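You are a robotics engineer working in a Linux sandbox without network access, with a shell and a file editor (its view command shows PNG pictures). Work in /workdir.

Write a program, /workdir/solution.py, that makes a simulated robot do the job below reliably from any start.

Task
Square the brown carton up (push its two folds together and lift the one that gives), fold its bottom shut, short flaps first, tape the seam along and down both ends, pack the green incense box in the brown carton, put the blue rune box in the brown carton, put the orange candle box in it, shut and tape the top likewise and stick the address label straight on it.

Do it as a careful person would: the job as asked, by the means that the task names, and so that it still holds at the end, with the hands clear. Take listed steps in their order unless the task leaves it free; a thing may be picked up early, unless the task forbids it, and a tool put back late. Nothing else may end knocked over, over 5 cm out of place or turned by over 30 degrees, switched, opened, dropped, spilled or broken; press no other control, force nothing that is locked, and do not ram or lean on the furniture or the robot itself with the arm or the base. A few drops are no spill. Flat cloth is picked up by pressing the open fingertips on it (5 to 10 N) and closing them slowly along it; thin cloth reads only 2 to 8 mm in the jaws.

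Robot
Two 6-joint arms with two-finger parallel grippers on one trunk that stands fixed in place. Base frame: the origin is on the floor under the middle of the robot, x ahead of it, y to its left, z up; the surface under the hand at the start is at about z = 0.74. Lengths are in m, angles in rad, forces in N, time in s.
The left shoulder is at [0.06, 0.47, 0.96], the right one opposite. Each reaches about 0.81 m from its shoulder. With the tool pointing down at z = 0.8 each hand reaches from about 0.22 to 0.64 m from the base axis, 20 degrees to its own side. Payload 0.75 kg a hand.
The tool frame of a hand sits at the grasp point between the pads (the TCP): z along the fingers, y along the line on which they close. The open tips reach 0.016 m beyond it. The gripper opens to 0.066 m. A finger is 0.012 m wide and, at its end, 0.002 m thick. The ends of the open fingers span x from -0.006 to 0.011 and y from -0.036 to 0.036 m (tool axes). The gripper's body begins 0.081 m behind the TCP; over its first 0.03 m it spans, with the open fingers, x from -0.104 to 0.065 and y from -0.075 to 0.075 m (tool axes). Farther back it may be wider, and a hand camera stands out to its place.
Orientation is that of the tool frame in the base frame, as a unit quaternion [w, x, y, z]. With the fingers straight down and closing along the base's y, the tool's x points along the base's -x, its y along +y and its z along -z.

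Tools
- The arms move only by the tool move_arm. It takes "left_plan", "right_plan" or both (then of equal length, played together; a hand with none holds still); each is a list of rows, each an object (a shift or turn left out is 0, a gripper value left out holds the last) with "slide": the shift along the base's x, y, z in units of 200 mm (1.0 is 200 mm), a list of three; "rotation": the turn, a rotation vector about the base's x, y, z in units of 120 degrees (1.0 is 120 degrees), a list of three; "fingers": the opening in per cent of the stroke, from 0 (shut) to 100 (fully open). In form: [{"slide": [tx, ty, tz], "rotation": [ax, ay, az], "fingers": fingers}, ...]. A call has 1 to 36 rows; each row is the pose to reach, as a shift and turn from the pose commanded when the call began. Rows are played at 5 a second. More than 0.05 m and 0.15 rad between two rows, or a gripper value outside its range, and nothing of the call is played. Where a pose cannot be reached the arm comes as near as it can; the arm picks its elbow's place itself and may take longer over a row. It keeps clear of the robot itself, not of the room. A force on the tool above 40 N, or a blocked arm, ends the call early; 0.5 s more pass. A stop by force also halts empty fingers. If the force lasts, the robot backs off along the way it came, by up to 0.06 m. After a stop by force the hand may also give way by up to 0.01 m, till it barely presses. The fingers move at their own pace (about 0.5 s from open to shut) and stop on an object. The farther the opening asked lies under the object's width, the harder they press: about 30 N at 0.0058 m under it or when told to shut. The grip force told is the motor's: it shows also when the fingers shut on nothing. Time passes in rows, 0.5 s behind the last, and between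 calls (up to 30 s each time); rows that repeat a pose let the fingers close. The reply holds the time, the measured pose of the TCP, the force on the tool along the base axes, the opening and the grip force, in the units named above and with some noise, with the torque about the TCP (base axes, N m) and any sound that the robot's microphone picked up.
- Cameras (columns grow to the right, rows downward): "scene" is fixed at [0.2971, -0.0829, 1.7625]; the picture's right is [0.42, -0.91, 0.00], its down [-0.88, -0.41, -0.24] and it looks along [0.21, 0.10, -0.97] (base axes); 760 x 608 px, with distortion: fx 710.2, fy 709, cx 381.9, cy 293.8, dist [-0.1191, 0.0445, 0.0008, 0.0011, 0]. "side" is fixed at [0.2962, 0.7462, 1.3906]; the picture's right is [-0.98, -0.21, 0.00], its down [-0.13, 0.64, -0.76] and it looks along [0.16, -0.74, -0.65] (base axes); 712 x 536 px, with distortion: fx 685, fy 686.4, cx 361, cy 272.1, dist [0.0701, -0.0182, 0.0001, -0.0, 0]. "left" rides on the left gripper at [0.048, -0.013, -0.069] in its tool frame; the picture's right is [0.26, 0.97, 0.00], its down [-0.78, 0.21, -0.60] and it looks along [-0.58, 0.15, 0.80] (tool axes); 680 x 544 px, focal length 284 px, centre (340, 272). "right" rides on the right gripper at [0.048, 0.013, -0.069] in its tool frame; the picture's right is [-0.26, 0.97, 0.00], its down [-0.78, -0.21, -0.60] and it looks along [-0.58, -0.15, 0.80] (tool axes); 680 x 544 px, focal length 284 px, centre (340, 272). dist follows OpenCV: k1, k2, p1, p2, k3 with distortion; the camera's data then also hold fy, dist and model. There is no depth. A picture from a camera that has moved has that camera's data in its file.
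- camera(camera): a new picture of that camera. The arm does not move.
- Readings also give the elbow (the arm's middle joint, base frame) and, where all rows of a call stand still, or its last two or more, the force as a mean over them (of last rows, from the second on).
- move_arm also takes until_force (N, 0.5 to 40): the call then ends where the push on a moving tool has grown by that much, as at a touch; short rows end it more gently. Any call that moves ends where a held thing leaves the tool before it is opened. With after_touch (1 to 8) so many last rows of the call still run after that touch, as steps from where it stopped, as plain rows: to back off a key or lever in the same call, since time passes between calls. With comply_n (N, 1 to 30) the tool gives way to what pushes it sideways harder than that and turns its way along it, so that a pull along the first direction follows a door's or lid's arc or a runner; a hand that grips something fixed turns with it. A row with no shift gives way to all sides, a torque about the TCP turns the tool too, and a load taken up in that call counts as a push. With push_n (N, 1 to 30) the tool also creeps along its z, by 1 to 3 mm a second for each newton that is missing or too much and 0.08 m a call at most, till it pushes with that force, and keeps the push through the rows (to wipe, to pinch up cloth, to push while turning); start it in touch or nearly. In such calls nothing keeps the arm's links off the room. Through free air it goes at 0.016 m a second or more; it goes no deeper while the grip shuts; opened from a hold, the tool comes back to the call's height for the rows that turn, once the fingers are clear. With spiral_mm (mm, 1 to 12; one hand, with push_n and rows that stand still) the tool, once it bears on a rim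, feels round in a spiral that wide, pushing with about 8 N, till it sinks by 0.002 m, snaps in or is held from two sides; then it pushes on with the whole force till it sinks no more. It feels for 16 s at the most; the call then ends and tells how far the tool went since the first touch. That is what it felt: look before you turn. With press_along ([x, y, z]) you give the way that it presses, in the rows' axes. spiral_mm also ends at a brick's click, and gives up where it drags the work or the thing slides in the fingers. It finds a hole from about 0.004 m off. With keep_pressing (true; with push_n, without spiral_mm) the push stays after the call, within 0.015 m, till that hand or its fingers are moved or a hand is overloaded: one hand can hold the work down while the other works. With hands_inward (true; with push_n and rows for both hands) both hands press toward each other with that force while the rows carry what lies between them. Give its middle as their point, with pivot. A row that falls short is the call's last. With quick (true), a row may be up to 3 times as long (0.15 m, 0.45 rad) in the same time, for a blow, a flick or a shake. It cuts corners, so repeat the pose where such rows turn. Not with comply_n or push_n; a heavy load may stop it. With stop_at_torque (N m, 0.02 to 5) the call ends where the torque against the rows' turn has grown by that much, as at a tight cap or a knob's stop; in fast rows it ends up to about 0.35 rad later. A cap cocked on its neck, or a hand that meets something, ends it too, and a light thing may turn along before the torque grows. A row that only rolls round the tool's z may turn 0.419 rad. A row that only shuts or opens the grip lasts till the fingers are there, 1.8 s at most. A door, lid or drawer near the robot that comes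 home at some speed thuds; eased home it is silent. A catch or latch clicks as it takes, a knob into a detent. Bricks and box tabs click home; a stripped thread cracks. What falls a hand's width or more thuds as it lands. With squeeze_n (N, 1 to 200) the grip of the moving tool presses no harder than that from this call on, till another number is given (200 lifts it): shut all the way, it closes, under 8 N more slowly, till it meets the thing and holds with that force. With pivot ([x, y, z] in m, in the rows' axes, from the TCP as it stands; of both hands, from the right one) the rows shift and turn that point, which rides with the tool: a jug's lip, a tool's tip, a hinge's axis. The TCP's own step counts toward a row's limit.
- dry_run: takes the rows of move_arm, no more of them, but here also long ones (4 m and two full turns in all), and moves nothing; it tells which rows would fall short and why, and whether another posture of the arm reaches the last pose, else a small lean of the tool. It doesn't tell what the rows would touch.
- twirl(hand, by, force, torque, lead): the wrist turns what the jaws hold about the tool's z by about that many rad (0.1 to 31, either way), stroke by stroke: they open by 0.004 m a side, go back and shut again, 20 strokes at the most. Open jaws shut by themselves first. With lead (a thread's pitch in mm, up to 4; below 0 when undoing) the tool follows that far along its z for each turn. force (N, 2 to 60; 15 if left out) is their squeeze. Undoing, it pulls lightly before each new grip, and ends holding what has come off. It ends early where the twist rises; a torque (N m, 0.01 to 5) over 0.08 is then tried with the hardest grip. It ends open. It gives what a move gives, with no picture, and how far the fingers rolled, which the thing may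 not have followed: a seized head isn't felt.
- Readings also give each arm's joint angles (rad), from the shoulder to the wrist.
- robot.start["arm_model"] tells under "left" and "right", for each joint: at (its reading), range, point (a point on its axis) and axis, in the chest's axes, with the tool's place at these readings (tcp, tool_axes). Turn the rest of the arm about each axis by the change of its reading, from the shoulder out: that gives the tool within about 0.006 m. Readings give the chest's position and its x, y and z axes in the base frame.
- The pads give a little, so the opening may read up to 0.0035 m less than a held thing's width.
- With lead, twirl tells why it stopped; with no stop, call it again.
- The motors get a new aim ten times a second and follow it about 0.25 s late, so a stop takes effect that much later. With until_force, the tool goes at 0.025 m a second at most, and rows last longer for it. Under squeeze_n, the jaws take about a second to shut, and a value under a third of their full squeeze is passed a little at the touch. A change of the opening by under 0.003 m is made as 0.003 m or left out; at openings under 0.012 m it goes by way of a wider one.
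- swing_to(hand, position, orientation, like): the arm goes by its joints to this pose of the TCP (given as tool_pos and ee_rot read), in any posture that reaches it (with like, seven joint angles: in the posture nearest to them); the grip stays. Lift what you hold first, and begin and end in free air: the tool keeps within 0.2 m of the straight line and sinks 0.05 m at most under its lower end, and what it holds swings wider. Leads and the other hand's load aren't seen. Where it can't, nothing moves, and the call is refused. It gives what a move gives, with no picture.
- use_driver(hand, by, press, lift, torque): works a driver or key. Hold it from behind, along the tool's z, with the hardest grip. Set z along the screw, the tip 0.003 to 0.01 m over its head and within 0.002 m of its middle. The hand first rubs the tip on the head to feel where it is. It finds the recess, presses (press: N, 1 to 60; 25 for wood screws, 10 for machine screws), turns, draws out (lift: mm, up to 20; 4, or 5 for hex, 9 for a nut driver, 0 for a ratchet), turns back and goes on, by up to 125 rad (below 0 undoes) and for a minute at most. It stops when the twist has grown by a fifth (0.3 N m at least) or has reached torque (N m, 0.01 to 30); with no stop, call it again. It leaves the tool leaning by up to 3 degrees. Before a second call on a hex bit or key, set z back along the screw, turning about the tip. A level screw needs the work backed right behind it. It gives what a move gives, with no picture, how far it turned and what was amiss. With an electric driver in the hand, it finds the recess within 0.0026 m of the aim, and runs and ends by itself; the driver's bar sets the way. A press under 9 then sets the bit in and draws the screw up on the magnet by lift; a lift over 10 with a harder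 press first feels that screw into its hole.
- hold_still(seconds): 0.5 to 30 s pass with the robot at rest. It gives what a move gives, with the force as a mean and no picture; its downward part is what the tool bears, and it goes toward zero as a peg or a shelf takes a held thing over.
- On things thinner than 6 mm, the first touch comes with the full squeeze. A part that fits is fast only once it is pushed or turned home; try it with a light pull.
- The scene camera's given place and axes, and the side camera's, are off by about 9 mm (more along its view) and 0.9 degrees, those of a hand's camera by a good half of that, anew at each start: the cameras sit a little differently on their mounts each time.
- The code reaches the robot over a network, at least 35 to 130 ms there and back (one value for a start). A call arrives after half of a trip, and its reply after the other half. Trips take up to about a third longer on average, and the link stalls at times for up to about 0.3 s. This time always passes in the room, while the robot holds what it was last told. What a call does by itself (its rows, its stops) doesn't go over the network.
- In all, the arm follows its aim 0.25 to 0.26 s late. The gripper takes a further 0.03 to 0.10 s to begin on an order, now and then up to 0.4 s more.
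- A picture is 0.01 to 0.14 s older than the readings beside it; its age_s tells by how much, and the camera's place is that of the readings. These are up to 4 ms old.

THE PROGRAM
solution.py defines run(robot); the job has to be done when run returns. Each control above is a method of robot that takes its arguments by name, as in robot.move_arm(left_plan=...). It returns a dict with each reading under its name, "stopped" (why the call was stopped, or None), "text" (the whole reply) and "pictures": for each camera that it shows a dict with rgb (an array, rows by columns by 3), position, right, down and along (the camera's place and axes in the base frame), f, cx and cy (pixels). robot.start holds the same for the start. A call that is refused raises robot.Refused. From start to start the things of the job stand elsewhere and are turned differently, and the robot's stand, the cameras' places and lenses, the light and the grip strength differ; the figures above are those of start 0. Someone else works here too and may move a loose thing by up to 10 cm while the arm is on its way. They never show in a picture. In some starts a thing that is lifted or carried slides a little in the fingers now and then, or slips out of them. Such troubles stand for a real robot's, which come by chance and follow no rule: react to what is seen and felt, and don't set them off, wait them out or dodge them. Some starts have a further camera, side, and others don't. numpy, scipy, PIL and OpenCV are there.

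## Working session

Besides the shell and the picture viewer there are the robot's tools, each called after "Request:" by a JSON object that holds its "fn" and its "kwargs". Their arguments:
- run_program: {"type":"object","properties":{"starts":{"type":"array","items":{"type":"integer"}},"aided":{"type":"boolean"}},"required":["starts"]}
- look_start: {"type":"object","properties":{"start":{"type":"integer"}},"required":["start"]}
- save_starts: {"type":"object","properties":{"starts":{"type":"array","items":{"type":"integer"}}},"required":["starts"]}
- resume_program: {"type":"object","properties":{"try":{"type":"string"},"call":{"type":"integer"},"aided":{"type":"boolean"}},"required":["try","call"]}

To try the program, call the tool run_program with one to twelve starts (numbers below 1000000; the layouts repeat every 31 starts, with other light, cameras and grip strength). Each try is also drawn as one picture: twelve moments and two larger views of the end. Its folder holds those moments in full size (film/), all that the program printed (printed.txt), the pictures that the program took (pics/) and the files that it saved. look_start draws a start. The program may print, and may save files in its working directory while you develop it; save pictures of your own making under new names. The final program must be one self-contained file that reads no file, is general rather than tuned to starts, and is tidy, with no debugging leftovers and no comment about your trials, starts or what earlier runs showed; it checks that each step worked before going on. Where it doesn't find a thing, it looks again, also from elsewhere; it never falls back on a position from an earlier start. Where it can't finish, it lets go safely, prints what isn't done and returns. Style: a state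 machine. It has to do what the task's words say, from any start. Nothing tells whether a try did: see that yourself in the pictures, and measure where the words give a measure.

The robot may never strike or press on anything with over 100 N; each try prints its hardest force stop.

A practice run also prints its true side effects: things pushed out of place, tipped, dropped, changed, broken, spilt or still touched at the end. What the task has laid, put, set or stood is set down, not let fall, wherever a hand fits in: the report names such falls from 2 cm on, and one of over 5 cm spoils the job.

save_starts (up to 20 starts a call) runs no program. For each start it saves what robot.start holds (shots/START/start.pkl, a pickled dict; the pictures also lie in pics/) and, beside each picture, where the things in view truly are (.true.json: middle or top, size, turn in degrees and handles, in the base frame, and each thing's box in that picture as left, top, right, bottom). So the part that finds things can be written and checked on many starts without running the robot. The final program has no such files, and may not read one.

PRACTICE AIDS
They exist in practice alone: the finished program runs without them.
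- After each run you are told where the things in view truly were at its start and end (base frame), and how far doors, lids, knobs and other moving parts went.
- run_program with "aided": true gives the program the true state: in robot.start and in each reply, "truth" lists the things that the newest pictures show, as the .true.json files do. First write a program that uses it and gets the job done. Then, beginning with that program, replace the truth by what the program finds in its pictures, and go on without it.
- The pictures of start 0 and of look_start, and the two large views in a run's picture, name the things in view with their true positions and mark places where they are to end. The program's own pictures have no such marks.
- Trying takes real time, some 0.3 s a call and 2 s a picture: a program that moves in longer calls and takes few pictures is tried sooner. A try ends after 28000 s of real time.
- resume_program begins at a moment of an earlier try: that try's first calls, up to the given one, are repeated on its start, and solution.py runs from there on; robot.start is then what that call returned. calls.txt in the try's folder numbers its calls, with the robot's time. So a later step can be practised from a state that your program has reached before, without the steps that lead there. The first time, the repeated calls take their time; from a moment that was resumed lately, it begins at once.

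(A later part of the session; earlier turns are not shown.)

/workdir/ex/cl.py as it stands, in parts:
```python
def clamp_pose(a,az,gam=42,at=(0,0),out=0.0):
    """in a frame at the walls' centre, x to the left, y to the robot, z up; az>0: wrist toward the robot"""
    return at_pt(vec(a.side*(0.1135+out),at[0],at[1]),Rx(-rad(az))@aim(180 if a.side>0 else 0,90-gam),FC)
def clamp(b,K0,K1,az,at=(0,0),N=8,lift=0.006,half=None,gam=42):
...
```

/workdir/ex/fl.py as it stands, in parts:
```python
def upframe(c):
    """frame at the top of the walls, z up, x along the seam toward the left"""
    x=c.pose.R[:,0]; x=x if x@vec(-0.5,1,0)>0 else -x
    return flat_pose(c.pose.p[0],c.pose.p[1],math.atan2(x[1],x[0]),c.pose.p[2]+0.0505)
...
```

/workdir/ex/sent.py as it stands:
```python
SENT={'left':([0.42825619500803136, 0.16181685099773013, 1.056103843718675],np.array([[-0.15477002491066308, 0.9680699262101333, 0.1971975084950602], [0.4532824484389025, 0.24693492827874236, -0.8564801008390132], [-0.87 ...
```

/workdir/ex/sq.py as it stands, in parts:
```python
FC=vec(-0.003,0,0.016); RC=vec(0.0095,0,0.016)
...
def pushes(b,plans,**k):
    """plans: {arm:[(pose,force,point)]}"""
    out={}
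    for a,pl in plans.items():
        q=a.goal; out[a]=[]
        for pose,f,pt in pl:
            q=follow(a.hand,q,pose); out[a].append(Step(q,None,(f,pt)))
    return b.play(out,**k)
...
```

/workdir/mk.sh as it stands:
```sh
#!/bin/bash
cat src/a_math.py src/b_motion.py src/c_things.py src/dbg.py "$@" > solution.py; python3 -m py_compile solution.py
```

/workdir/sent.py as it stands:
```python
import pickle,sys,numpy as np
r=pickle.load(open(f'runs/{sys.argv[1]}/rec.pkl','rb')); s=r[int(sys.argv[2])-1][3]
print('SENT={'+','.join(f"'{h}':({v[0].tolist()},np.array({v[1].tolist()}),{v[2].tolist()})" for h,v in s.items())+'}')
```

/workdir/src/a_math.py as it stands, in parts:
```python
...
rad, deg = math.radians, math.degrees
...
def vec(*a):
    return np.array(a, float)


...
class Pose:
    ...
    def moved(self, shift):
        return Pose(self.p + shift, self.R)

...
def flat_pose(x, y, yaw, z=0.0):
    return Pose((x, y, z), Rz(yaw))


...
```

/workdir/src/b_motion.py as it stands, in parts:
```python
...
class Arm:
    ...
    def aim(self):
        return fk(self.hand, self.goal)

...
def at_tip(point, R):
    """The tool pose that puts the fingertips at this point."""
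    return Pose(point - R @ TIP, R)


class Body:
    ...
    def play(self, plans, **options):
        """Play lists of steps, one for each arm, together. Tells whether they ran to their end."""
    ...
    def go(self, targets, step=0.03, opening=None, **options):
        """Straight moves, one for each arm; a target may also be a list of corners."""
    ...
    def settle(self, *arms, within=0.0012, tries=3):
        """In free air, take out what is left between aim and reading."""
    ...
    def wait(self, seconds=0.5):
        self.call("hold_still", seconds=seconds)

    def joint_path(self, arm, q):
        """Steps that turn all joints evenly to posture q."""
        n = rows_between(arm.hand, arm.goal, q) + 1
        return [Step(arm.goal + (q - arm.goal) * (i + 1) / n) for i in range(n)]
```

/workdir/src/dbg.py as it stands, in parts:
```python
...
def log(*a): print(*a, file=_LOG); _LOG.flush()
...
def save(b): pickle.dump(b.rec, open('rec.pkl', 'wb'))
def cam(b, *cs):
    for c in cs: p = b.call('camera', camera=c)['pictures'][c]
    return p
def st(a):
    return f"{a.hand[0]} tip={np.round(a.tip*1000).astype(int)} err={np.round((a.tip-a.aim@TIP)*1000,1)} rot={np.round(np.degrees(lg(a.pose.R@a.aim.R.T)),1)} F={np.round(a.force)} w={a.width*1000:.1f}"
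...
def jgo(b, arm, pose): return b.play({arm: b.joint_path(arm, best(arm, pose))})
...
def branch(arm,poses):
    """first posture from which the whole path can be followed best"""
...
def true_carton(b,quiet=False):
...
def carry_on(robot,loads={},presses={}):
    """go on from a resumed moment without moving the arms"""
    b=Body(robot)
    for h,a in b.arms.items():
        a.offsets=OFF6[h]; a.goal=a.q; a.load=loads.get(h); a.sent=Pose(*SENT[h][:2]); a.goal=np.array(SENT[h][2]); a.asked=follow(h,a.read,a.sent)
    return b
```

```bash
cd /workdir; for f in sq fl fl2 fl3 gun gun2 tp e32 e33 cl; do echo "#### $f"; cat ex/$f.py; done
```

```text
#### sq
FC=vec(-0.003,0,0.016); RC=vec(0.0095,0,0.016)
def at_pt(p,R,pt): return Pose(p-R@pt,R)
def cpose(b):
    t=b.truth['brown carton']; return flat_pose(t['centre'][0],t['centre'][1],rad(t['yaw']+90),0.74)
def rep(b,t): log(t,st(b.left)); log('   ',st(b.right)); log('   ',cart(b))
def pushes(b,plans,**k):
    """plans: {arm:[(pose,force,point)]}"""
    out={}
    for a,pl in plans.items():
        q=a.goal; out[a]=[]
        for pose,f,pt in pl:
            q=follow(a.hand,q,pose); out[a].append(Step(q,None,(f,pt)))
    return b.play(out,**k)
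def ang(b):
    if 'brown carton left wall' in b.live: return b.truth['brown carton left wall']['now']
    if 'brown carton right wall' in b.live: return b.truth['brown carton right wall']['now']
    if 'brown carton back wall' in b.live: return 180-b.truth['brown carton back wall']['now']
    return -1
def parts(b):
    for n in sorted(b.live):
        t=b.truth[n]
        if 'carton' in n: log('   ',n[13:],t.get('centre',t.get('top')),t.get('now',''),t.get('yaw',''),t.get('tilt',''))
def square(b,C,shift=-0.05,zr=0.007,top=121):
    L,R=b.left,b.right
    dz={L:0.,R:0.}
    def rp(y,z,lean=18): return at_pt(C@vec(0,y,z+dz[R]),C.R@aim(90,lean),FC)
    def lp(y,z,lean=16): return at_pt(C@vec(0,y,z+dz[L]+0.0125*math.sin(rad(lean))),C.R@aim(-90,lean),FC)
    def fc(a): return C.inv()@(a.pose@FC)
    b.go({R:rp(-0.275,0.03),L:lp(0.125,0.026)},opening=0.0); b.settle(L,R); cam(b,'side')
    b.go({R:rp(-0.272,0.008),L:lp(0.122,0.004)},0.01)
    b.go({R:rp(-0.272,-0.001),L:lp(0.122,-0.005)},0.003)
    for a in(L,R): dz[a]=(a.pose@RC)[2]-0.74
    b.go({R:rp(-0.272,zr+0.002),L:lp(0.122,0.0)}); b.go({R:rp(-0.268,zr)}); b.settle(R,within=0.0006)
    def at(th,F,inl=0,outr=0):
        t=rad(min(th,88)); p=rad(max(0,th-88))
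        Ky,Kz=-0.11-0.15*math.cos(t),0.15*math.sin(t)+0.0035
        Ay,Az=-0.11+0.22*math.cos(p),0.22*math.sin(p)
        sh=shift*(1-math.cos(t))
        d=C.R@unit(vec(0,Ay-Ky,Az+0.0035-Kz))
        return (rp(Ky+sh-outr,Kz-0.0087+zr+outr*0.3,np.interp(th,[100,135],[18,30])),d*F,FC),(lp(Ay+sh-inl,Az,np.interp(th,[35,88],[16,46])),-d*F*vec(1,1,min(1,p*10))-Z*np.interp(th,[10,40,80,85],[3,1.5,1.5,0]),FC)
    def do(seq,name):
        a=[at(*x) for x in seq]; pushes(b,{R:[x[0] for x in a],L:[x[1] for x in a]})
        d=norm(fc(L)-fc(R)); th=deg(math.acos(min(1,(d*d-0.22**2-0.15**2)/0.066)))+1.2
        log(name,'th(d)=%.1f'%th,'eL',np.round((L.tip-L.aim@TIP)*1e3),'eR',np.round((R.tip-R.aim@TIP)*1e3),ang(b),cart(b)[-40:])
        return th
    pushes(b,{R:[(rp(y,zr),Z*0,FC) for y in(-0.265,-0.262,-0.26)],L:[(lp(y,0),-Z*3,FC) for y in(0.118,0.114,0.11)]})
    do([(2,f) for f in(2,4,6,8)],'press')
    do([(3,8),(4,9),(5,10),(6,11),(6,12),(6,13)],'lift')
    do([(t,13.5) for t in np.arange(7.5,24.1,1.5)],24)
    do([(t,np.interp(t,[24,35,50,80],[13,8,4,2])) for t in range(26,81,2)],80)
    do([(t,2) for t in range(82,131,2)],130); do([(132,3),(134,4),(135,5),(135,5)],135)
    do([(135,3),(135,1)]+[(t,0.5) for t in range(133,104,-2)],'ease')
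    for u0 in(0,0.5): do([(105-17*u,0,0.012*u,0.012*u) for u in np.linspace(u0,u0+0.5,7)[1:]],'ease')
    b.go({R:R.aim.moved(C.R@vec(0,-0.03,0.02)),L:L.aim.moved(C.R@vec(0,0.03,0.002))},0.008); rep(b,'free')
    b.go({R:R.aim.moved(C.R@vec(0,-0.08,0.05)),L:[L.aim.moved(C.R@vec(0,0.02,0.05)),L.aim.moved(C.R@vec(0,0.1,0.16))]}); cam(b,'side','scene'); log(cart(b),ang(b))
def turn(b,K0,K1,o0=-45,gam=35,N=7,up=0.0):
    """K: centre of the walls, y along the length; turned by +90 deg about its y."""
    L,R=b.left,b.right
    G={}
    for a in(L,R):
        Rt=Ry(rad(o0))@aim(-90*a.side,90-gam)
        G[a]=at_pt(vec(0,0.1135*a.side,up),Rt,FC)
    def out(a,d): return (K0@G[a]).moved(K0.R@Y*a.side*d)
    for a in(L,R):
        q=best(a,out(a,0.05).moved(Z*0.1)); log(np.degrees(q)); b.play({a:b.joint_path(a,q)})
    b.go({a:out(a,0.025) for a in G},opening=0.066); b.settle(L,R); cam(b,'side')
    def hold(K,f): return {a:(K@G[a],-K.R@Y*a.side*f+Z*0.5*min(1,f/N),FC) for a in G}
    def do(seq,name):
        h=[hold(*x) for x in seq]; pushes(b,{a:[x[a] for x in h] for a in G}); rep(b,name)
    b.go({a:out(a,0) for a in G},0.006)
    do([(K0,N*i/4) for i in range(1,5)],'squeeze')
    def mid(u):
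        K=K0.toward(K1,u); t=u*math.pi/2
        low=0.0785*math.cos(t)+0.1265*math.sin(t)
        K.p[2]=0.74+low+0.012
        return K
    do([(K0.toward(mid(0),u),N) for u in(0.5,1)]+[(mid(u),N) for u in np.linspace(0,0.5,9)[1:]],'half'); cam(b,'side')
    do([(mid(u),N) for u in np.linspace(0.5,1,9)[1:]],'turned')
    do([(mid(1).toward(K1,u),N) for u in(0.3,0.6,0.8,1)],'down'); cam(b,'side')
    do([(K1,N*i/4) for i in range(3,-1,-1)],'ease')
    b.go({a:(K1@G[a]).moved(K1.R@Y*a.side*0.03) for a in G},0.008)
    b.go({a:(K1@G[a]).moved(K1.R@Y*a.side*0.09+Z*0.1+vec(-0.05,0,0)) for a in G}); cam(b,'side','scene'); true_carton(b)
def flap_grip(a,al,h,beta,s=0.055):
    """tool in the lying carton's frame (origin: centre of walls; flaps toward -x)"""
    return Pose((-0.0475,0.11175*a.side,0))@Pose(R=Rz(-a.side*rad(beta)))@Pose((-s,0,h),aim(0,90-al))
def stand(b,K0,K1,al=25,h=0.015,beta=22,foot=0.1265):
    L,R=b.left,b.right; A=(L,R)
    def back(a,d): T=K0@flap_grip(a,al,h,0); return T.moved(-T.R[:,2]*d)
    for a in A:
        q=branch(a,[back(a,0.06).moved(Z*0.08),back(a,0),K0.toward(K1,0.5).moved(Z*0.04)@flap_grip(a,al,h,beta),K1.moved(Z*0.01)@flap_grip(a,al,h,beta)]); b.play({a:b.joint_path(a,q)})
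    b.go({a:back(a,0.06) for a in A},opening=0.04); b.settle(L,R); cam(b,'side')
    b.go({a:back(a,0) for a in A},0.015); rep(b,'at')
    b.play({a:[Step(a.goal,0.0)]*2 for a in A}); rep(b,'grip')
    def mid(u):
        K=K0.toward(K1,u); t=u*math.pi/2
        K.p[2]=0.74+0.0785*math.cos(t)+foot*math.sin(t)+0.01
        return K
    def do(seq,name): b.trace({a:[K@flap_grip(a,al,h,bb) for K,bb in seq] for a in A}); rep(b,name)
    do([(K0.toward(mid(0),u),0) for u in(0.5,1)]+[(mid(u),beta*min(1,2*u)) for u in np.linspace(0,0.5,9)[1:]],'half'); cam(b,'side')
    do([(mid(u),beta) for u in np.linspace(0.5,1,9)[1:]],'turned'); log([np.degrees(a.q).round() for a in A])
    b.settle(L,R); rep(b,'settled')
    do([(mid(1).toward(K1,u),beta) for u in(0.3,0.6,0.8,1)],'down'); cam(b,'side')
    b.play({a:[Step(a.goal,0.066)]*2 for a in A}); rep(b,'open')
    b.go({a:[a.aim.moved(-a.aim.R[:,2]*0.045),at_tip(vec(0.35,0.25*a.side,1.02),aim(-50*a.side,10))] for a in A}); cam(b,'side','scene'); true_carton(b)
#### fl
def upframe(c):
    """frame at the top of the walls, z up, x along the seam toward the left"""
    x=c.pose.R[:,0]; x=x if x@vec(-0.5,1,0)>0 else -x
    return flat_pose(c.pose.p[0],c.pose.p[1],math.atan2(x[1],x[0]),c.pose.p[2]+0.0505)
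def fl(b):
    return ' '.join(f"{''.join(w[0] for w in n.split()[2:4])}={b.truth[n]['now']:.0f}" for n in sorted(b.live) if n.endswith('flap') and abs(b.truth[n]['now'])>1.5)+f' skew {ang(b):.1f}'
def short_flaps(b,U,ends,r=0.055):
    L,R=b.left,b.right; A=(L,R)
    def at(a,f,off=0.0):
        t=rad(f); s=a.side
        p=vec(s*(0.11-r*math.sin(t)+(0.0035+off)*math.cos(t)),0,-0.0033+r*math.cos(t)+(0.0035+off)*math.sin(t))
        return at_pt(U@p,U.R@aim(180 if s>0 else 0,np.interp(f,[0,60,110],[45,35,25])),vec(np.interp(f,[30,70],[-0.003,0.006]),0,0.016))
    for a in A:
        q=branch(a,[at(a,-25).moved(Z*0.05),at(a,0),at(a,90),at(a,120)]); st_=b.joint_path(a,q); st_[0].opening=0; b.play({a:st_})
    b.go({a:at(a,-25) for a in A}); cam(b,'side','scene'); f0=-25
    for e in ends:
        b.trace({a:[at(a,f) for f in np.linspace(f0,e,int((e-f0)/7)+2)[1:]] for a in A}); log('at',e,fl(b)); rep(b,''); cam(b,'side')
        f0=e-50
        b.trace({a:[at(a,f) for f in np.linspace(e,f0,8)[1:]] for a in A}); log('  rest',fl(b))
    b.go({a:at(a,0).moved(Z*0.05+U.R@X*a.side*0.05) for a in A}); cam(b,'side','scene'); true_carton(b)
#### fl2
MID=vec(0.004,0,0.016)
def short2(b,U,ends,r=0.052):
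    L,R=b.left,b.right; A=(L,R)
    def at(a,f,F=0.0):
        t=rad(f); s=a.side
        p=vec(s*(0.11-r*math.sin(t)+0.0035*math.cos(t)),0,-0.0033+r*math.cos(t)+0.0035*math.sin(t)); n=vec(-s*math.cos(t),0,-math.sin(t))
        lean=np.interp(f,[0,80,105,130,150],[45,45,38,26,10]); pt=vec(np.interp(f,[30,60],[-0.003,0.0095]),0,0.016)
        return at_pt(U@p,U.R@aim(180 if s>0 else 0,lean),pt),U.R@n*F,pt
    for a in A:
        q=branch(a,[at(a,-25)[0].moved(Z*0.05),at(a,0)[0],at(a,90)[0],at(a,140)[0]]); st_=b.joint_path(a,q); st_[0].opening=0; b.play({a:st_})
    b.go({a:at(a,-25)[0] for a in A}); b.settle(L,R); cam(b,'side','scene'); f0=-25; rest=-8
    for e in ends:
        pushes(b,{a:[at(a,f,np.interp(f-rest,[0,10,45],[0,2.5,7])) for f in np.linspace(f0,e,int((e-f0)/7)+2)[1:]] for a in A}); log('at',e,fl(b)); rep(b,''); cam(b,'side')
        f0=e-60; rest=e-42
        pushes(b,{a:[at(a,f,0) for f in np.linspace(e,f0,8)[1:]] for a in A}); log('  rest',fl(b))
    b.go({a:[at(a,60)[0],at(a,60)[0].moved(Z*0.08+U.R@X*a.side*0.1)] for a in A}); cam(b,'side','scene'); true_carton(b)
def long2(b,U,ends,r=0.058,x=0.0):
    L,R=b.left,b.right; A=(L,R)
    def at(a,f,F=0.0):
        t=rad(f); s=-a.side
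        p=vec(x+a.side*np.interp(f,[30,80],[0,0.015]),s*(0.075-r*math.sin(t)+0.0035*math.cos(t)),0.0008+r*math.cos(t)+0.0035*math.sin(t)); n=vec(0,-s*math.cos(t),-math.sin(t))
        Rt=aim(172,48) if a is L else aim(-22,48)
        return at_pt(U@p,U.R@Rt,MID),U.R@n*F,MID
    for a in A:
        q=branch(a,[at(a,-20)[0].moved(Z*0.035),at(a,0)[0],at(a,90)[0]]); st_=b.joint_path(a,q); st_[0].opening=0; b.play({a:st_})
    b.go({a:at(a,-20)[0] for a in A}); b.settle(L,R); cam(b,'side','scene'); f0=-20
    for e in ends:
        pushes(b,{a:[at(a,f,np.interp(f,[-5,5,90],[0,1.5,4])) for f in np.linspace(f0,e,int((e-f0)/6)+2)[1:]] for a in A}); log('at',e,fl(b)); rep(b,''); cam(b,'side')
        f0=e
        if e>30 and 'bb' in fl(b) and b.truth['brown carton back bottom flap']['now']<e-35: break
    pushes(b,{a:[at(a,f,0) for f in np.linspace(f0,min(f0-30,30),10)[1:]] for a in A}); log('  rest',fl(b))
    b.go({a:a.aim.moved(Z*0.05+U.R@X*a.side*0.1) for a in A}); cam(b,'side','scene'); true_carton(b)
#### fl3
def bridge(b,U,rest=73):
    L,R=b.left,b.right; A=(L,R)
    FAR=vec(0.003,0.0345,0.016)
    def r_(n): log(n,fl(b)); log('    ',st(L)); log('    ',st(R)); true_carton(b)
    def w(x,z,lam,F=0): return at_pt(U@vec(x,-0.008,z),U.R@aim(180,lam,90),FAR),-Z*F,vec(0,0,0.016)
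    def lf(s,f,x,F=0.0,r=0.058,a=R):
        t=rad(f); p=vec(x,s*(0.07675-r*math.sin(t)+0.00175*math.cos(t)),0.0008+r*math.cos(t)+0.00175*math.sin(t)); n=vec(0,-s*math.cos(t),-math.sin(t))
        Rt=aim(175,48) if a is L else aim(-25,50)
        return at_pt(U@p,U.R@Rt,MID),U.R@n*F,MID
    def pin(f,back=0,V=0):
        F=U@Pose((0,0.07675,0.0008),Rx(rad(f))); T=F@Pose((-0.085,0,0.05),aim(0,60))
        return T.moved(-T.R[:,2]*back),-Z*V,T.inv()@(F@vec(-0.06,0,0))
    q=branch(L,[w(-0.055,0.09,25)[0],w(-0.05,0,20)[0]]); st_=b.joint_path(L,q); st_[0].opening=0.066; b.play({L:st_})
    q=branch(R,[pin(0,0.06)[0],pin(0)[0],pin(65)[0]]); st_=b.joint_path(R,q); st_[0].opening=0.04; b.play({R:st_})
    b.settle(R); b.go({R:pin(0)[0]},0.015); b.grip(R,0); pushes(b,{R:[pin(0,0,4)]}); r_('pinched')
    b.go({L:w(-0.055,0.03,25)[0]}); b.settle(L); cam(b,'side')
    pushes(b,{L:[w(-0.055+0.002*u,0.03-0.04*u,25-3*u,2*u) for u in np.linspace(0,1,7)[1:]]}); r_('held'); cam(b,'side'); f0=0
    for e in(15,30,50):
        pushes(b,{R:[pin(f,0,5) for f in np.linspace(f0,e,int((e-f0)/6)+2)[1:]]}); r_('at %d'%e); f0=e
    cam(b,'side')
    b.go({L:[w(-0.051,0.03,22)[0].moved(-U.R@Y*0.008),w(-0.03,0.13,22)[0].moved(-U.R@Y*0.01)]},0.012); r_('out'); cam(b,'side')
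    pushes(b,{R:[pin(f,0,5) for f in (55,60,65)]}); r_('at 65')
    b.go({L:w(0.1,0.15,30)[0]})
    q=branch(L,[lf(-1,-20,0.02,a=L)[0].moved(Z*0.035),lf(-1,0,0.02,a=L)[0],lf(-1,90,0.02,a=L)[0]]); st_=b.joint_path(L,q); st_[0].opening=0; b.play({L:st_}); f0=-20
    b.go({L:lf(-1,-20,0.0,a=L)[0]})
    for e in(20,50,90,105):
        pushes(b,{L:[lf(-1,f,0.0+0.02*f/100,np.interp(f,[-5,5,90],[0,1,4]),a=L) for f in np.linspace(f0,e,int((e-f0)/6)+2)[1:]]}); r_('at %d'%e); f0=e
    cam(b,'side')
    pushes(b,{R:[pin(f,0,2) for f in (55,45,38)]}); b.grip(R,0.02); b.go({R:[pin(38,0.07)[0],pin(38,0.07)[0].moved(Z*0.04+U.R@Y*0.03)]}); r_('let go')
    b.go({R:lf(1,15,-0.025)[0]},opening=0.0); f0=15
    for e in(60,90,105):
        pushes(b,{R:[lf(1,f,-0.025,np.interp(f,[30,40,90],[0,1,4])) for f in np.linspace(f0,e,int((e-f0)/6)+2)[1:]]}); r_('at %d'%e); f0=e
    cam(b,'side')
    pushes(b,{L:[lf(-1,f,0.02,a=L) for f in np.linspace(100,30,9)],R:[lf(1,f,-0.025) for f in np.linspace(100,30,9)]}); r_('rest')
    b.go({a:a.aim.moved(Z*0.05+U.R@X*a.side*0.1) for a in A}); cam(b,'side','scene'); true_carton(b)
#### gun
def gunR(th,psi):
    t=vec(math.cos(rad(th)),math.sin(rad(th)),0); gx=-(math.cos(rad(psi))*t+math.sin(rad(psi))*Z); gz=-np.cross(t,Z)
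    return np.column_stack([gx,np.cross(gz,gx),gz])
GRIP=Pose((-0.178,0.032,-0.007),Ry(rad(10))@axes_from(-Z,X))
GUN6=flat_pose(0.569,-0.523,rad(27),0.778)@Pose((0.141,-0.05,0))
def take_gun(b):
    R=b.right; T=GUN6@GRIP
    q=branch(R,[T.moved(Z*0.12),T]); b.play({R:b.joint_path(R,q)}); b.go({R:T.moved(Z*0.06)},opening=0.045); b.settle(R); b.go({R:T},0.015); log(st(R))
    b.grip(R,0); R.load=(5.9,GRIP.inv()@vec(-0.12,0.04,0))
    b.go({R:T.moved(Z*0.03)},0.008); b.go({R:T.moved(Z*0.2)},0.015)
def gun_err(b):
    t=b.truth['red tape gun']; G=b.right.pose@GRIP.inv()
    return f"gun{'=' if 'red tape gun' in b.live else '~'} dc={np.round(G.R.T@(t['centre']-G@vec(-0.141,0.05,0))*1000)} dh={np.round(G.R.T@(t['handles'][0]-G@vec(-0.235,0.032,0))*1000)} w={b.right.width*1000:.1f}"
def pin(U,f,back=0,V=0):
    F=U@Pose((0,0.07675,0.0008),Rx(rad(f))); T=F@Pose((-0.085,0,0.05),aim(0,60))
    return T.moved(-T.R[:,2]*back),-Z*V,T.inv()@(F@vec(-0.06,0,0))
#### gun2
def gun_grip(beta,tipx=-0.173,depth=-0.025):
    R=Ry(-rad(beta))@axes_from(-Z,X); return at_pt(vec(tipx,0.032,depth+0.00625*abs(math.sin(rad(beta)))),R,vec(0.00325,0,0.016))
def take2(b,G,beta=15,az=-90,tilt=50,tipx=-0.173):
    """az: where the gun's z tilts to, in its own frame"""
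    R=b.right; grip=gun_grip(beta,tipx); T=G@grip; pv=vec(0,-0.0125,-0.026)
    def tl(a): 
        K=Pose(pv,rv(np.cross(Z,vec(math.cos(rad(az)),math.sin(rad(az)),0))*rad(a)))@Pose(-pv)
        low=min((K@vec(*p))[2] for p in((0,-0.0125,-0.026),(0.0125,0,-0.026),(0,-0.008,-0.029),(-0.187,0.005,-0.029),(0.008,0,-0.029)))
        return G@K.moved(Z*(-0.029-low))
    az_=az
    q=branch(R,[T.moved(Z*0.12),T,tl(tilt)@grip,(tl(tilt)@grip).moved(Z*0.1-X*0.05)]); b.play({R:b.joint_path(R,q)})
    b.go({R:T.moved(G.R@vec(-0.006,0,0.06))},opening=0.04); b.settle(R); b.go({R:T.moved(G.R@vec(-0.004,0,0.012))},0.015); b.settle(R); b.go({R:T.moved(-Z*0.001)},0.004); log(st(R))
    b.grip(R,0); grip=G.inv()@R.pose; R.load=(4,grip.inv()@vec(-0.175,0.04,0))
    b.trace({R:[tl(a)@grip for a in np.linspace(0,tilt,11)[1:]]}); log(st(R)); R.load=(5.9,grip.inv()@vec(-0.12,0.04,0))
    b.go({R:R.aim.moved(Z*0.04-X*0.02)},0.012); b.go({R:R.aim.moved(Z*0.12-X*0.1)},0.02)
    return grip
def gerr(b,grip):
    t=b.truth['red tape gun']; G=b.right.pose@grip.inv()
    return f"gun{'=' if 'red tape gun' in b.live else '~'} dc={np.round(G.R.T@(t['centre']-G@vec(-0.141,0.05,0))*1000)} dh={np.round(G.R.T@(t['handles'][0]-G@vec(-0.235,0.032,0))*1000)} w={b.right.width*1000:.1f}"
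def put2(b,G,grip,az=-100,tilt=55):
    R=b.right; pv=vec(0,-0.0125,-0.026)
    def tl(a): 
        K=Pose(pv,rv(np.cross(Z,vec(math.cos(rad(az)),math.sin(rad(az)),0))*rad(a)))@Pose(-pv)
        low=min((K@vec(*p))[2] for p in((0,-0.0125,-0.026),(0.0125,0,-0.026),(0,-0.008,-0.029),(-0.187,0.005,-0.029),(0.008,0,-0.029)))
        return G@K.moved(Z*(-0.029-low))
    T=tl(tilt)@grip
    q=branch(R,[T.moved(Z*0.16-X*0.12),T.moved(Z*0.04-X*0.02),T,G@grip]); b.play({R:b.joint_path(R,q)})
    b.go({R:[T.moved(Z*0.04-X*0.02),T.moved(Z*0.012)]},0.02); b.settle(R); b.go({R:T},0.004); R.load=(4,grip.inv()@vec(-0.175,0.04,0))
    b.trace({R:[tl(a)@grip for a in np.linspace(tilt,0,11)[1:]]}); R.load=None; b.go({R:R.aim}); log(st(R)); b.grip(R,0.04)
    b.go({R:[R.aim.moved(Z*0.06+G.R@X*-0.006),R.aim.moved(Z*0.14-X*0.05)]})
#### tp
GRIP46=Pose((-0.179,0.0333,-0.006),rv(vec(-3.111,-0.0092,-0.4108)))
def hold(U,x,z,F=0,lean=50): return at_pt(U@vec(x,0,z),U.R@aim(180,lean),RC),-Z*F,RC
def gp(U,grip,x,z,psi,F=(0,0),y=0):
    return Pose(U@vec(x,y,z),gunR(deg(U.yaw),psi))@grip,U.R@vec(F[0],0,F[1]),grip.inv().p
def rollat(b,U,grip): return np.round((U.inv()@b.right.pose@grip.inv()).p*1e3,1)
GRIP50=Pose((-0.1843+0.001,0.0323,-0.0106+0.003),rv(vec(3.1382,-0.0036,0.1447)))
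def brace(U,z,F=0,x=-0.03): return at_pt(U@vec(x,-0.058,z),U.R@aim(135,58),RC),-Z*F,RC
#### e32
def run(robot):
    grip=GRIP50; b=carry_on(robot,{'right':(5.9,grip.inv()@vec(-0.12,0.04,0))}); L,R=b.left,b.right
    cam(b,'side','scene'); U=upframe(true_carton(b))
    def r_(n,*c): cam(b,'side','scene',*c); log(n,'roll',rollat(b,U,grip),st(R),'|',st(L)[17:]); true_carton(b); log('   ',gerr(b,grip))
    q=branch(L,[hold(U,0.05,0.09)[0],hold(U,0.05,0)[0],brace(U,0.03)[0]]); st_=b.joint_path(L,q); st_[0].opening=0.066; b.play({L:st_}); b.settle(L)
    pushes(b,{L:[hold(U,0.05,z,np.interp(z,[0.003,0.05],[15,0])) for z in np.linspace(0.07,0.003,12)]}); r_('held')
    b.go({R:gp(U,grip,-0.14,-0.055,92)[0]},0.02); b.settle(R)
    pushes(b,{R:[gp(U,grip,x,-0.055,92,(f,0)) for x,f in((-0.135,0),(-0.13,0),(-0.126,0),(-0.126,2),(-0.126,4),(-0.126,4))]}); r_('on wall')
    for z0,z1 in((-0.055,-0.04),(-0.04,-0.02),(-0.02,0.0)):
        pushes(b,{R:[gp(U,grip,-0.126,z,92,(4,0)) for z in np.linspace(z0,z1,4)[1:]]}); log('up',rollat(b,U,grip))
    r_('up')
    pushes(b,{R:[gp(U,grip,x,z,92,(f,0)) for x,z,f in ((-0.125,0.008,2),(-0.123,0.016,0),(-0.118,0.021,0),(-0.112,0.021,0))]+[gp(U,grip,-0.108,0.0155,92,(0,-f)) for f in (0,3,6)]}); r_('over')
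    pushes(b,{R:[gp(U,grip,x,0.0155,92,(0,-6)) for x in np.linspace(-0.108,0.0,14)]}); r_('along')
    b.go({L:[hold(U,0.06,0.04)[0],hold(U,0.1,0.05)[0],brace(U,0.04)[0].moved(U.R@vec(0.08,-0.05,0)),brace(U,0.03)[0].moved(U.R@vec(0,-0.01,0))]},opening=0.0); b.settle(L)
    pushes(b,{L:[brace(U,0.01),brace(U,0.003),brace(U,0.003,6),brace(U,0.003,12),brace(U,0.003,15)]}); r_('left on')
    pushes(b,{R:[gp(U,grip,x,0.0155,np.interp(x,[0,0.105],[92,40]),(0,-6)) for x in np.linspace(0.0,0.108,20)]}); r_('along')
    pushes(b,{R:[gp(U,grip,0.1135+0.0125*math.sin(a),0.003+0.0125*math.cos(a),40-a*9,(-3*math.sin(a),-4*math.cos(a))) for a in np.linspace(0,math.pi/2,7)]}); r_('corner')
    pushes(b,{R:[gp(U,grip,0.126,z,25,(-4,0)) for z in np.linspace(0,-0.055,8)]}); r_('down')
    for psi in(35,45,55):
        pushes(b,{R:[gp(U,grip,0.126,-0.055,p,(-4,0)) for p in (psi-5,psi)]}); r_('tilt %d'%psi)
    b.go({R:gp(U,grip,0.14,-0.055,55)[0]},0.005); r_('off'); b.go({R:gp(U,grip,0.17,-0.055,55)[0]},0.005); r_('off'); b.go({R:gp(U,grip,0.18,0.05,70)[0]},0.01)
    b.go({R:gp(U,grip,0.05,0.12,85,y=0.16)[0]}); b.go({L:L.aim.moved(Z*0.1+U.R@vec(0.15,-0.1,0))},opening=0.066); r_('free','left')
    save(b)
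#### e33
def run(robot):
    grip=GRIP50; b=carry_on(robot,{'right':(5.9,grip.inv()@vec(-0.12,0.04,0))}); L,R=b.left,b.right
    cam(b,'side','scene'); U=upframe(true_carton(b))
    def r_(n,*c): cam(b,'side','scene',*c); log(n,'roll',rollat(b,U,grip),st(R)[20:]); true_carton(b); log('   ',gerr(b,grip))
    pushes(b,{R:[gp(U,grip,x,z,p,(0,-f)) for x,z,p,f in((0.112,0.0155,38,5),(0.118,0.0155,35,2),(0.124,0.015,32,0),(0.13,0.012,29,0),(0.135,0.006,27,0),(0.136,0.0,25,0),(0.134,-0.005,25,0))]}); r_('past')
    pushes(b,{R:[gp(U,grip,x,-0.006,25,(-f,0)) for x,f in((0.13,0),(0.126,0),(0.126,2),(0.126,4),(0.126,5))]}); r_('on')
    for z0,z1 in((-0.006,-0.02),(-0.02,-0.04),(-0.04,-0.06)):
        pushes(b,{R:[gp(U,grip,0.126,z,25,(-5,0)) for z in np.linspace(z0,z1,4)[1:]]}); log('down',rollat(b,U,grip))
    r_('down')
    for psi in(35,45,55,65,75):
        pushes(b,{R:[gp(U,grip,0.126,-0.06,p,(-4,0)) for p in (psi-5,psi)]}); r_('tilt %d'%psi)
    b.go({R:gp(U,grip,0.14,-0.06,75)[0]},0.005); r_('off'); b.go({R:gp(U,grip,0.17,-0.06,75)[0]},0.005); r_('off'); b.go({R:gp(U,grip,0.18,0.05,70)[0]},0.01)
    b.go({R:gp(U,grip,0.05,0.12,85,y=0.16)[0]}); b.go({L:L.aim.moved(Z*0.1+U.R@vec(0.15,-0.1,0))},opening=0.066); r_('free','left')
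    save(b)
#### cl
def clamp_pose(a,az,gam=42,at=(0,0),out=0.0):
    """in a frame at the walls' centre, x to the left, y to the robot, z up; az>0: wrist toward the robot"""
    return at_pt(vec(a.side*(0.1135+out),at[0],at[1]),Rx(-rad(az))@aim(180 if a.side>0 else 0,90-gam),FC)
def clamp(b,K0,K1,az,at=(0,0),N=8,lift=0.006,half=None,gam=42):
    L,R=b.left,b.right; A=(L,R)
    def P(a,K,out=0): return K@clamp_pose(a,az[a.hand],gam,at,out)
    def mid(u):
        K=K0.toward(K1,u)
        if half is not None:
            low=min((K.R@vec(0,y,z))[2] for y in half[0] for z in half[1]); K.p[2]=0.74-low
        return K.moved(Z*lift)
    for a in A:
        q=branch(a,[P(a,K0,0.04).moved(Z*0.08),P(a,K0),P(a,mid(0.5)),P(a,K1),P(a,K1,0.04).moved(Z*0.08)]); s=b.joint_path(a,q); s[0].opening=0.066; b.play({a:s})
    b.go({a:P(a,K0,0.02) for a in A}); b.settle(L,R); cam(b,'side')
    def do(seq,name): pushes(b,{a:[(P(a,K),-K.R@X*a.side*f+Z*0.5*f/N,FC) for K,f in seq] for a in A}); cam(b,'side','scene'); log(name,st(L),'|',st(R)); true_carton(b)
    b.go({a:P(a,K0) for a in A},0.006)
    do([(K0,N*i/4) for i in range(1,5)],'squeeze')
    n=max(6,int(K0.gap(K1)[1]/0.16))
    do([(K0.toward(mid(0),u),N) for u in(0.5,1)]+[(mid(u),N) for u in np.linspace(0,0.5,n+1)[1:]],'half')
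    do([(mid(u),N) for u in np.linspace(0.5,1,n+1)[1:]]+[(mid(1).toward(K1,u),N) for u in(0.4,0.7,1)],'down')
    do([(K1,N*i/4) for i in range(3,-1,-1)],'ease')
    b.go({a:P(a,K1,0.02) for a in A},0.008)
    b.go({a:P(a,K1,0.045).moved(Z*0.12) for a in A}); cam(b,'side','scene'); true_carton(b)
```

```bash
cd /workdir; ls runs | tail -30 | tr '\n' ' '; echo; cat ex/e34.py; for r in 028 029; do echo == $r; cut -c1-170 runs/${r}_start6/log.txt | head -40; done; tail -22 runs/053_start6/log.txt | cut -c1-200
```

```text
024_start6 025_start6 026_start6 027_start6 028_start6 029_start6 030_start6 031_start6 032_start6 033_start6 034_start6 035_start6 036_start6 037_start6 038_start6 039_start6 040_start6 041_start6 042_start6 043_start6 044_start6 045_start6 046_start6 047_start6 048_start6 049_start6 050_start6 051_start6 052_start6 053_start6 
def run(robot):
    grip=GRIP50; b=carry_on(robot,{'right':(5.9,grip.inv()@vec(-0.12,0.04,0))}); L,R=b.left,b.right
    put2(b,GUN6,grip); cam(b,'side','scene'); log(gun_true(b)); U=upframe(true_carton(b))
    jgo(b,R,at_tip(vec(0.6,-0.3,0.98),aim(80,15))); b.play({R:[Step(R.goal,0.066)]})
    look_at(b,R,U@vec(-0.21,0.12,0.04),U@vec(-0.11,0,-0.03),Z)
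    jgo(b,R,at_tip(vec(0.55,-0.25,1.0),aim(80,15))); jgo(b,L,at_tip(vec(0.33,0.15,1.02),aim(-50,20)))
    K0=U.moved(-Z*0.0505); az={'left':0,'right':50}; A=(L,R)
    def P(a,K,out=0): return K@clamp_pose(a,az[a.hand],42,(0,0),out)
    for a in A:
        q=branch(a,[P(a,K0,0.04).moved(Z*0.08),P(a,K0)]); s=b.joint_path(a,q); s[0].opening=0.066; b.play({a:s})
    b.go({a:P(a,K0,0.02) for a in A}); b.settle(L,R); cam(b,'side')
    def do(seq,name): pushes(b,{a:[(P(a,K),-K.R@X*a.side*f+Z*0.5,FC) for K,f in seq] for a in A}); cam(b,'side','scene'); log(name,st(L),'|',st(R)); true_carton(b)
    b.go({a:P(a,K0) for a in A},0.006)
    for N in(5,9,14):
        do([(K0,N*i/4) for i in range(1,5)]+[(K0.moved(Z*0.008*i),N) for i in range(1,4)],'lift %d'%N); b.wait(3); cam(b,'side'); true_carton(b)
        do([(K0.moved(Z*0.008*i),N) for i in (2,1,0)]+[(K0,0)],'down')
    save(b)
== 028
[ 80.3296  20.5842 110.3344 104.3891 -67.6632 -53.8623]
[ 78.296   13.8691 121.5331  99.9319 -63.8407 -49.7382]
at l tip=[373  89 824] err=[-0.6 -2.4 -0.1] rot=[ 0.  -0.2  0.1] F=[-2.  5.  4.] w=40.0
    r tip=[ 378 -132  824] err=[-0.4  0.2 -0.4] rot=[ 0.2 -0.1  0.1] F=[-2. -5.  3.] w=40.0
    #12 C=[0.464, -0.007, 0.742] yaw -89.0 tilt 0 lw=81 rw=81 
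grip l tip=[375  90 824] err=[ 0.8 -1.7 -0.7] rot=[-0.1 -0.1  0.2] F=[-2.  4.  4.] w=2.4
    r tip=[ 378 -131  824] err=[ 0.4  0.7 -0.1] rot=[ 0.3 -0.2  0.2] F=[-2. -6.  4.] w=2.4
    #13 C=[0.467, -0.018, 0.742] yaw -89.0 tilt 0 lbf=1 lw=89 rw=89 
half l tip=[397 115 966] err=[ -7.6 -15.7   3.1] rot=[-0.5 -1.3 -1.6] F=[-6. -4. -2.] w=3.4
    r tip=[ 402 -140  964] err=[-9.8 16.9  1.9] rot=[1.8 0.2 0.4] F=[-6.  4. -2.] w=3.5
    #14 C=[0.411, -0.012, 0.845] yaw -89.0 tilt 40 lbf=-22 lw=88 rbf=-21 rw=88 
16 STOP stopped in row 7 (right hand): the arm was blocked; the commanded pose is now the measured one
turned l tip=[432 116 990] err=[0. 0. 0.] rot=[0. 0. 0.] F=[  6. -14.   2.] w=9.6
    r tip=[ 431 -125  990] err=[0. 0. 0.] rot=[0. 0. 0.] F=[ 8. 15.  0.] w=4.2
    #16 C=[0.416, -0.013, 0.865] yaw -90.0 tilt 54 lbf=-7 lw=91 rbf=-11 rw=91 
[array([  45.,   26.,   63.,  175.,  -83., -150.]), array([  44.,   25.,   65.,  177.,  -82., -151.])]
settled l tip=[432 116 990] err=[0. 0. 0.] rot=[0. 0. 0.] F=[  6. -14.   2.] w=9.6
    r tip=[ 431 -125  990] err=[0. 0. 0.] rot=[0. 0. 0.] F=[ 8. 15.  0.] w=4.2
    #16 C=[0.416, -0.013, 0.865] yaw -90.0 tilt 54 lbf=-7 lw=91 rbf=-11 rw=91 
down l tip=[431 115 991] err=[ -79.1 -127.2   27.7] rot=[-11.5 -12.1 -17.4] F=[  8. -15.   2.] w=8.5
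    r tip=[ 432 -125  990] err=[-78.3 117.6  26.5] rot=[ 12.3 -11.3  16.9] F=[ 8. 16.  0.] w=4.2
    #17 C=[0.418, -0.012, 0.865] yaw -90.0 tilt 53 lbf=-6 lw=91 rbf=-10 rw=91 
open l tip=[443 132 989] err=[ -67.4 -109.8   26. ] rot=[ -9.  -12.6 -16.8] F=[ 7. -7.  1.] w=65.9
    r tip=[ 439 -141  988] err=[-71.  101.   25.2] rot=[ 10.  -11.   16.2] F=[ 1.  1. -2.] w=65.9
    #19 C=[0.42, 0.013, 0.835] yaw -94.0 tilt 50 lbf=-9 lw=78 rbf=-6 rw=78 
     [0.42, 0.013, 0.835]  -94.0 50
    back bottom flap [0.475, -0.021, 1.0] -0.0  
    back top flap [0.59, -0.03, 0.865] 0.0  
    back wall [0.532, -0.025, 0.932] 101.9  
    front bottom flap [0.363, 0.018, 0.902] 0.4  
    inside [0.449, 0.011, 0.918]  -94.0 
    left bottom flap [0.431, 0.116, 0.949] -9.8  
    left top flap [0.539, 0.101, 0.819] 0.0  
    left wall [0.485, 0.105, 0.884] 78.1  
    right bottom flap [0.412, -0.118, 0.947] -6.8  
    right top flap [0.523, -0.122, 0.818] -0.0  
    right wall [0.468, -0.118, 0.883] 78.1  
== 029
right branch slack 0.03 err 0.0252 [-34.  32.  84.  38. 107. 118.] [-12.  39.  89.   4.  48. 139.]
r tip=[ 547 -553  755] err=[4.2 2.9 0.4] rot=[-0.3 -0.3  0.4] F=[ 8. -2. -4.] w=21.9
gun= [0.579, -0.517, 0.778] yaw 27.0 tilt 0 h [0.504, -0.576, 0.778] z [0.749, 0.807]
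#13 TC [435. -54. 866.] head 145.5 z [-0.  0. -1.] skew 90.0 rms 0.9 bb=90 fb=90 lb=90 rb=90
left branch slack 0.81 err 0.0001 [ 72.  10. 112. -60.  31.  83.] [ 68.  24. 109. -79.  25. 102.]
right branch slack 0.11 err 0.0001 [  14.   62.   30.   64.   95. -153.] [  17.   59.   53.   65.   84. -169.]
lift 5 l tip=[341  14 886] err=[ 2.1  2.2 -0.5] rot=[ 0.3 -0.3 -0.1] F=[-4.  2. -5.] w=65.9 | r tip=[ 531 -117  891] err=[-3.2  0.9  3.3] rot=[0.1 0.1 0.2] F=[ 6. -2. -5.] w=65.8
#32 TC [434. -53. 866.] head 145.4 z [-0.  0. -1.] skew 90.0 rms 0.8 bb=90 fb=90 lb=90 rb=90
#34 TC [434. -54. 866.] head 145.5 z [-0.  0. -1.] skew 90.0 rms 0.8 bb=90 fb=90 lb=90 rb=90
down l tip=[340  15 859] err=[ 0.9  3.1 -3.2] rot=[0.1 0.3 0.2] F=[-1.  2.  1.] w=65.9 | r tip=[ 531 -117  866] err=[-3.2  1.3  2.9] rot=[ 0.3 -0.  -0.1] F=[3. 1. 3.] w=65.8
#37 TC [434. -53. 866.] head 145.6 z [ 0.  0. -1.] skew 90.0 rms 0.6 bb=90 fb=90 lb=90 rb=90
lift 9 l tip=[341  14 885] err=[ 2.6  2.4 -1.1] rot=[ 0.7 -0.3 -0.1] F=[-8.  6. -5.] w=65.9 | r tip=[ 530 -117  890] err=[-4.1  1.4  2.5] rot=[-0.1 -0.3  0.4] F=[ 9. -5. -5.] w=65.9
#40 TC [434. -53. 871.] head 145.4 z [-0.04  0.03 -1.  ] skew 90.0 rms 0.5 bb=90 fb=90 lb=90 rb=90
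#42 TC [434. -53. 871.] head 145.5 z [-0.04  0.03 -1.  ] skew 90.0 rms 0.9 bb=90 fb=90 lb=90 rb=90
down l tip=[340  14 862] err=[1.  2.1 0. ] rot=[0.  0.3 0.2] F=[ 1. -0.  2.] w=65.9 | r tip=[ 533 -113  884] err=[-0.5  4.8 20.3] rot=[ 2.3 -1.1  0. ] F=[-8. -2. 11.] w=65.9
#45 TC [436. -51. 871.] head 145.6 z [-0.04  0.03 -1.  ] skew 90.0 rms 0.9 bb=90 fb=90 lb=90 rb=90 bt=3
lift 14 l tip=[341  14 886] err=[1.8 2.2 0.5] rot=[ 0.6 -0.4 -0.4] F=[-11.   8.  -4.] w=65.9 | r tip=[ 530 -115  892] err=[-3.9  3.2  5. ] rot=[ 0.1 -0.8  0.6] F=[17. -5. -5.] w=65.9
#48 TC [435. -51. 871.] head 145.1 z [-0.04  0.02 -1.  ] skew 90.0 rms 0.7 bb=90 fb=90 lb=90 rb=90 bt~3
#50 TC [435. -51. 871.] head 145.1 z [-0.04  0.03 -1.  ] skew 90.0 rms 0.8 bb=90 fb=90 lb=90 rb=90 bt~3
down l tip=[340  14 860] err=[ 0.9  2.4 -2.4] rot=[0.3 0.3 0. ] F=[-1.  1.  3.] w=65.9 | r tip=[ 534 -112  884] err=[ 0.5  5.9 20.9] rot=[ 2.6 -1.3 -0. ] F=[-1. -1. 11.] w=65.9
#53 TC [437. -50. 873.] head 145.4 z [-0.06  0.04 -1.  ] skew 90.0 rms 0.9 bb=90 fb=90 lb=90 rb=90 bt~3
```

```bash
cd /workdir; python3 sent.py 053_start6 13 > ex/sent.py; cat > ex/e35.py <<'E'
def run(robot):
    b=carry_on(robot); L,R=b.left,b.right; A=(L,R)
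    cam(b,'side','scene'); U=upframe(true_carton(b))
    jgo(b,R,at_tip(vec(0.55,-0.25,1.0),aim(80,15))); jgo(b,L,at_tip(vec(0.33,0.15,1.02),aim(-50,20)))
    K0=U.moved(-Z*0.0505); K1=flat_pose(0.42,-0.02,rad(90),K0.p[2])
    clamp(b,K0,K1,{'left':0,'right':50})
    K0=upframe(true_carton(b)).moved(-Z*0.0505)
    for op,gam in((0.066,42),(0.0,42),(0.066,15)):
        def P(a,K,out=0): return K@clamp_pose(a,0,gam,(0,0),out)
        for a in A:
            q=branch(a,[P(a,K0,0.04),P(a,K0)]); s=b.joint_path(a,q); s[0].opening=op; b.play({a:s})
        b.go({a:P(a,K0,0.02) for a in A}); b.settle(L,R)
        def do(seq,name): pushes(b,{a:[(P(a,K),-K.R@X*a.side*f+Z*0.5,FC) for K,f in seq] for a in A}); cam(b,'side'); log(name,st(L),'|',st(R)); true_carton(b)
        b.go({a:P(a,K0) for a in A},0.006)
        for N in(6,12):
            do([(K0,N*i/4) for i in range(1,5)]+[(K0.moved(Z*0.008*i),N) for i in range(1,4)],'lift %d'%N); b.wait(3); cam(b,'side'); true_carton(b)
            do([(K0.moved(Z*0.008*i),N) for i in (2,1,0)]+[(K0,0)],'down')
        b.go({a:P(a,K0,0.04) for a in A})
    save(b)
E
./mk.sh ex/sent.py ex/sq.py ex/fl.py ex/cl.py ex/e35.py
```

```text
(no output)
```

Request:
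{"fn": "resume_program", "kwargs": {"try": "053_start6", "call": 257, "aided": true}}

```text
start 6: the program ran to its end; ended at 428 s after 88 calls; force stops 0; side effects: none; picture: runs/054_start6/film.png
truly, at the start (base frame, m): brown carton middle [0.465, 0.035, 0.742], turned -90.0 degrees; green incense box middle [0.488, 0.293, 0.762], turned -78.0 degrees; brown carton inside top [0.42, 0.035, 0.818], turned -90.0 degrees; blue rune box middle [0.417, -0.432, 0.765], turned -78.0 degrees; orange candle box middle [0.508, -0.388, 0.774], turned -67.0 degrees; address label middle [0.622, 0.315, 0.824], turned -81.0 degrees; brown carton back bottom flap middle [0.376, -0.115, 0.751], turned to 0.0 degrees (shut 90.0, open 0.0); brown carton left bottom flap middle [0.38, 0.07, 0.748], turned to 0.0 degrees (shut 90.0, open 0.0); brown carton front bottom flap middle [0.376, 0.035, 0.742], turned to 0.0 degrees (shut 90.0, open 0.0); brown carton back wall middle [0.465, -0.115, 0.751], turned to 178.0 degrees (shut 90.0, open 0.0); brown carton left wall middle [0.465, 0.07, 0.748], turned to 2.0 degrees (shut 90.0, open 0.0); brown carton left top flap middle [0.55, 0.07, 0.748], turned to 0.0 degrees (shut 90.0, open 0.0); brown carton back top flap middle [0.554, -0.115, 0.751], turned to 0.0 degrees (shut 90.0, open 0.0); brown carton front top flap middle [0.554, 0.035, 0.742], turned to 0.0 degrees (shut 90.0, open 0.0); order board middle [0.587, 0.309, 0.744], turned -81.0 degrees
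truly, at the end (base frame, m): brown carton middle [0.375, -0.019, 0.866], turned -89.0 degrees; green incense box middle [0.488, 0.293, 0.762], turned -78.0 degrees; brown carton inside top [0.452, -0.017, 0.911], turned -89.0 degrees; blue rune box middle [0.417, -0.432, 0.765], turned -78.0 degrees; orange candle box middle [0.508, -0.388, 0.774], turned -67.0 degrees; address label middle [0.622, 0.315, 0.824], turned -81.0 degrees; brown carton left wall middle [0.45, 0.095, 0.866], turned to 89.9 degrees (shut 90.0, open 0.0); brown carton right wall middle [0.455, -0.129, 0.866], turned to 89.9 degrees (shut 90.0, open 0.0); brown carton left bottom flap middle [0.451, 0.057, 0.913], turned to 89.7 degrees (shut 90.0, open 0.0); brown carton left top flap middle [0.45, 0.095, 0.782], turned to 0.0 degrees (shut 90.0, open 0.0); brown carton right top flap middle [0.454, -0.129, 0.782], turned to -0.0 degrees (shut 90.0, open 0.0); brown carton right bottom flap middle [0.454, -0.091, 0.913], turned to 89.7 degrees (shut 90.0, open 0.0); brown carton front bottom flap middle [0.413, -0.018, 0.917], turned to 90.0 degrees (shut 90.0, open 0.0); brown carton back bottom flap middle [0.491, -0.016, 0.917], turned to 89.9 degrees (shut 90.0, open 0.0); brown carton back wall middle [0.529, -0.015, 0.866], turned to 90.1 degrees (shut 90.0, open 0.0); brown carton front top flap middle [0.376, -0.019, 0.778], turned to 0.3 degrees (shut 90.0, open 0.0)
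truly, parts that move: brown carton back bottom flap turns from 90 (shut) to 0 (open) degrees: 0 at the start, 0 to 90.3 on the way, 89.9 at the end; brown carton left bottom flap turns from 90 (shut) to 0 (open) degrees: 0 at the start, 0 to 90 on the way, 89.7 at the end; brown carton front bottom flap turns from 90 (shut) to 0 (open) degrees: 0 at the start, 0 to 90.2 on the way, 90 at the end; brown carton back wall turns from 90 (shut) to 0 (open) degrees: 178 at the start, 90 to 178 on the way, 90.1 at the end; brown carton left wall turns from 90 (shut) to 0 (open) degrees: 2 at the start, 2 to 90 on the way, 89.9 at the end; brown carton left top flap turns from 90 (shut) to 0 (open) degrees: 0 at the start, 0 to 0 on the way, 0 at the end; brown carton back top flap turns from 90 (shut) to 0 (open) degrees: 0 at the start, 0 to 0.9 on the way, 0.6 at the end; brown carton front top flap turns from 90 (shut) to 0 (open) degrees: 0 at the start, 0 to 0.8 on the way, 0.3 at the end
```

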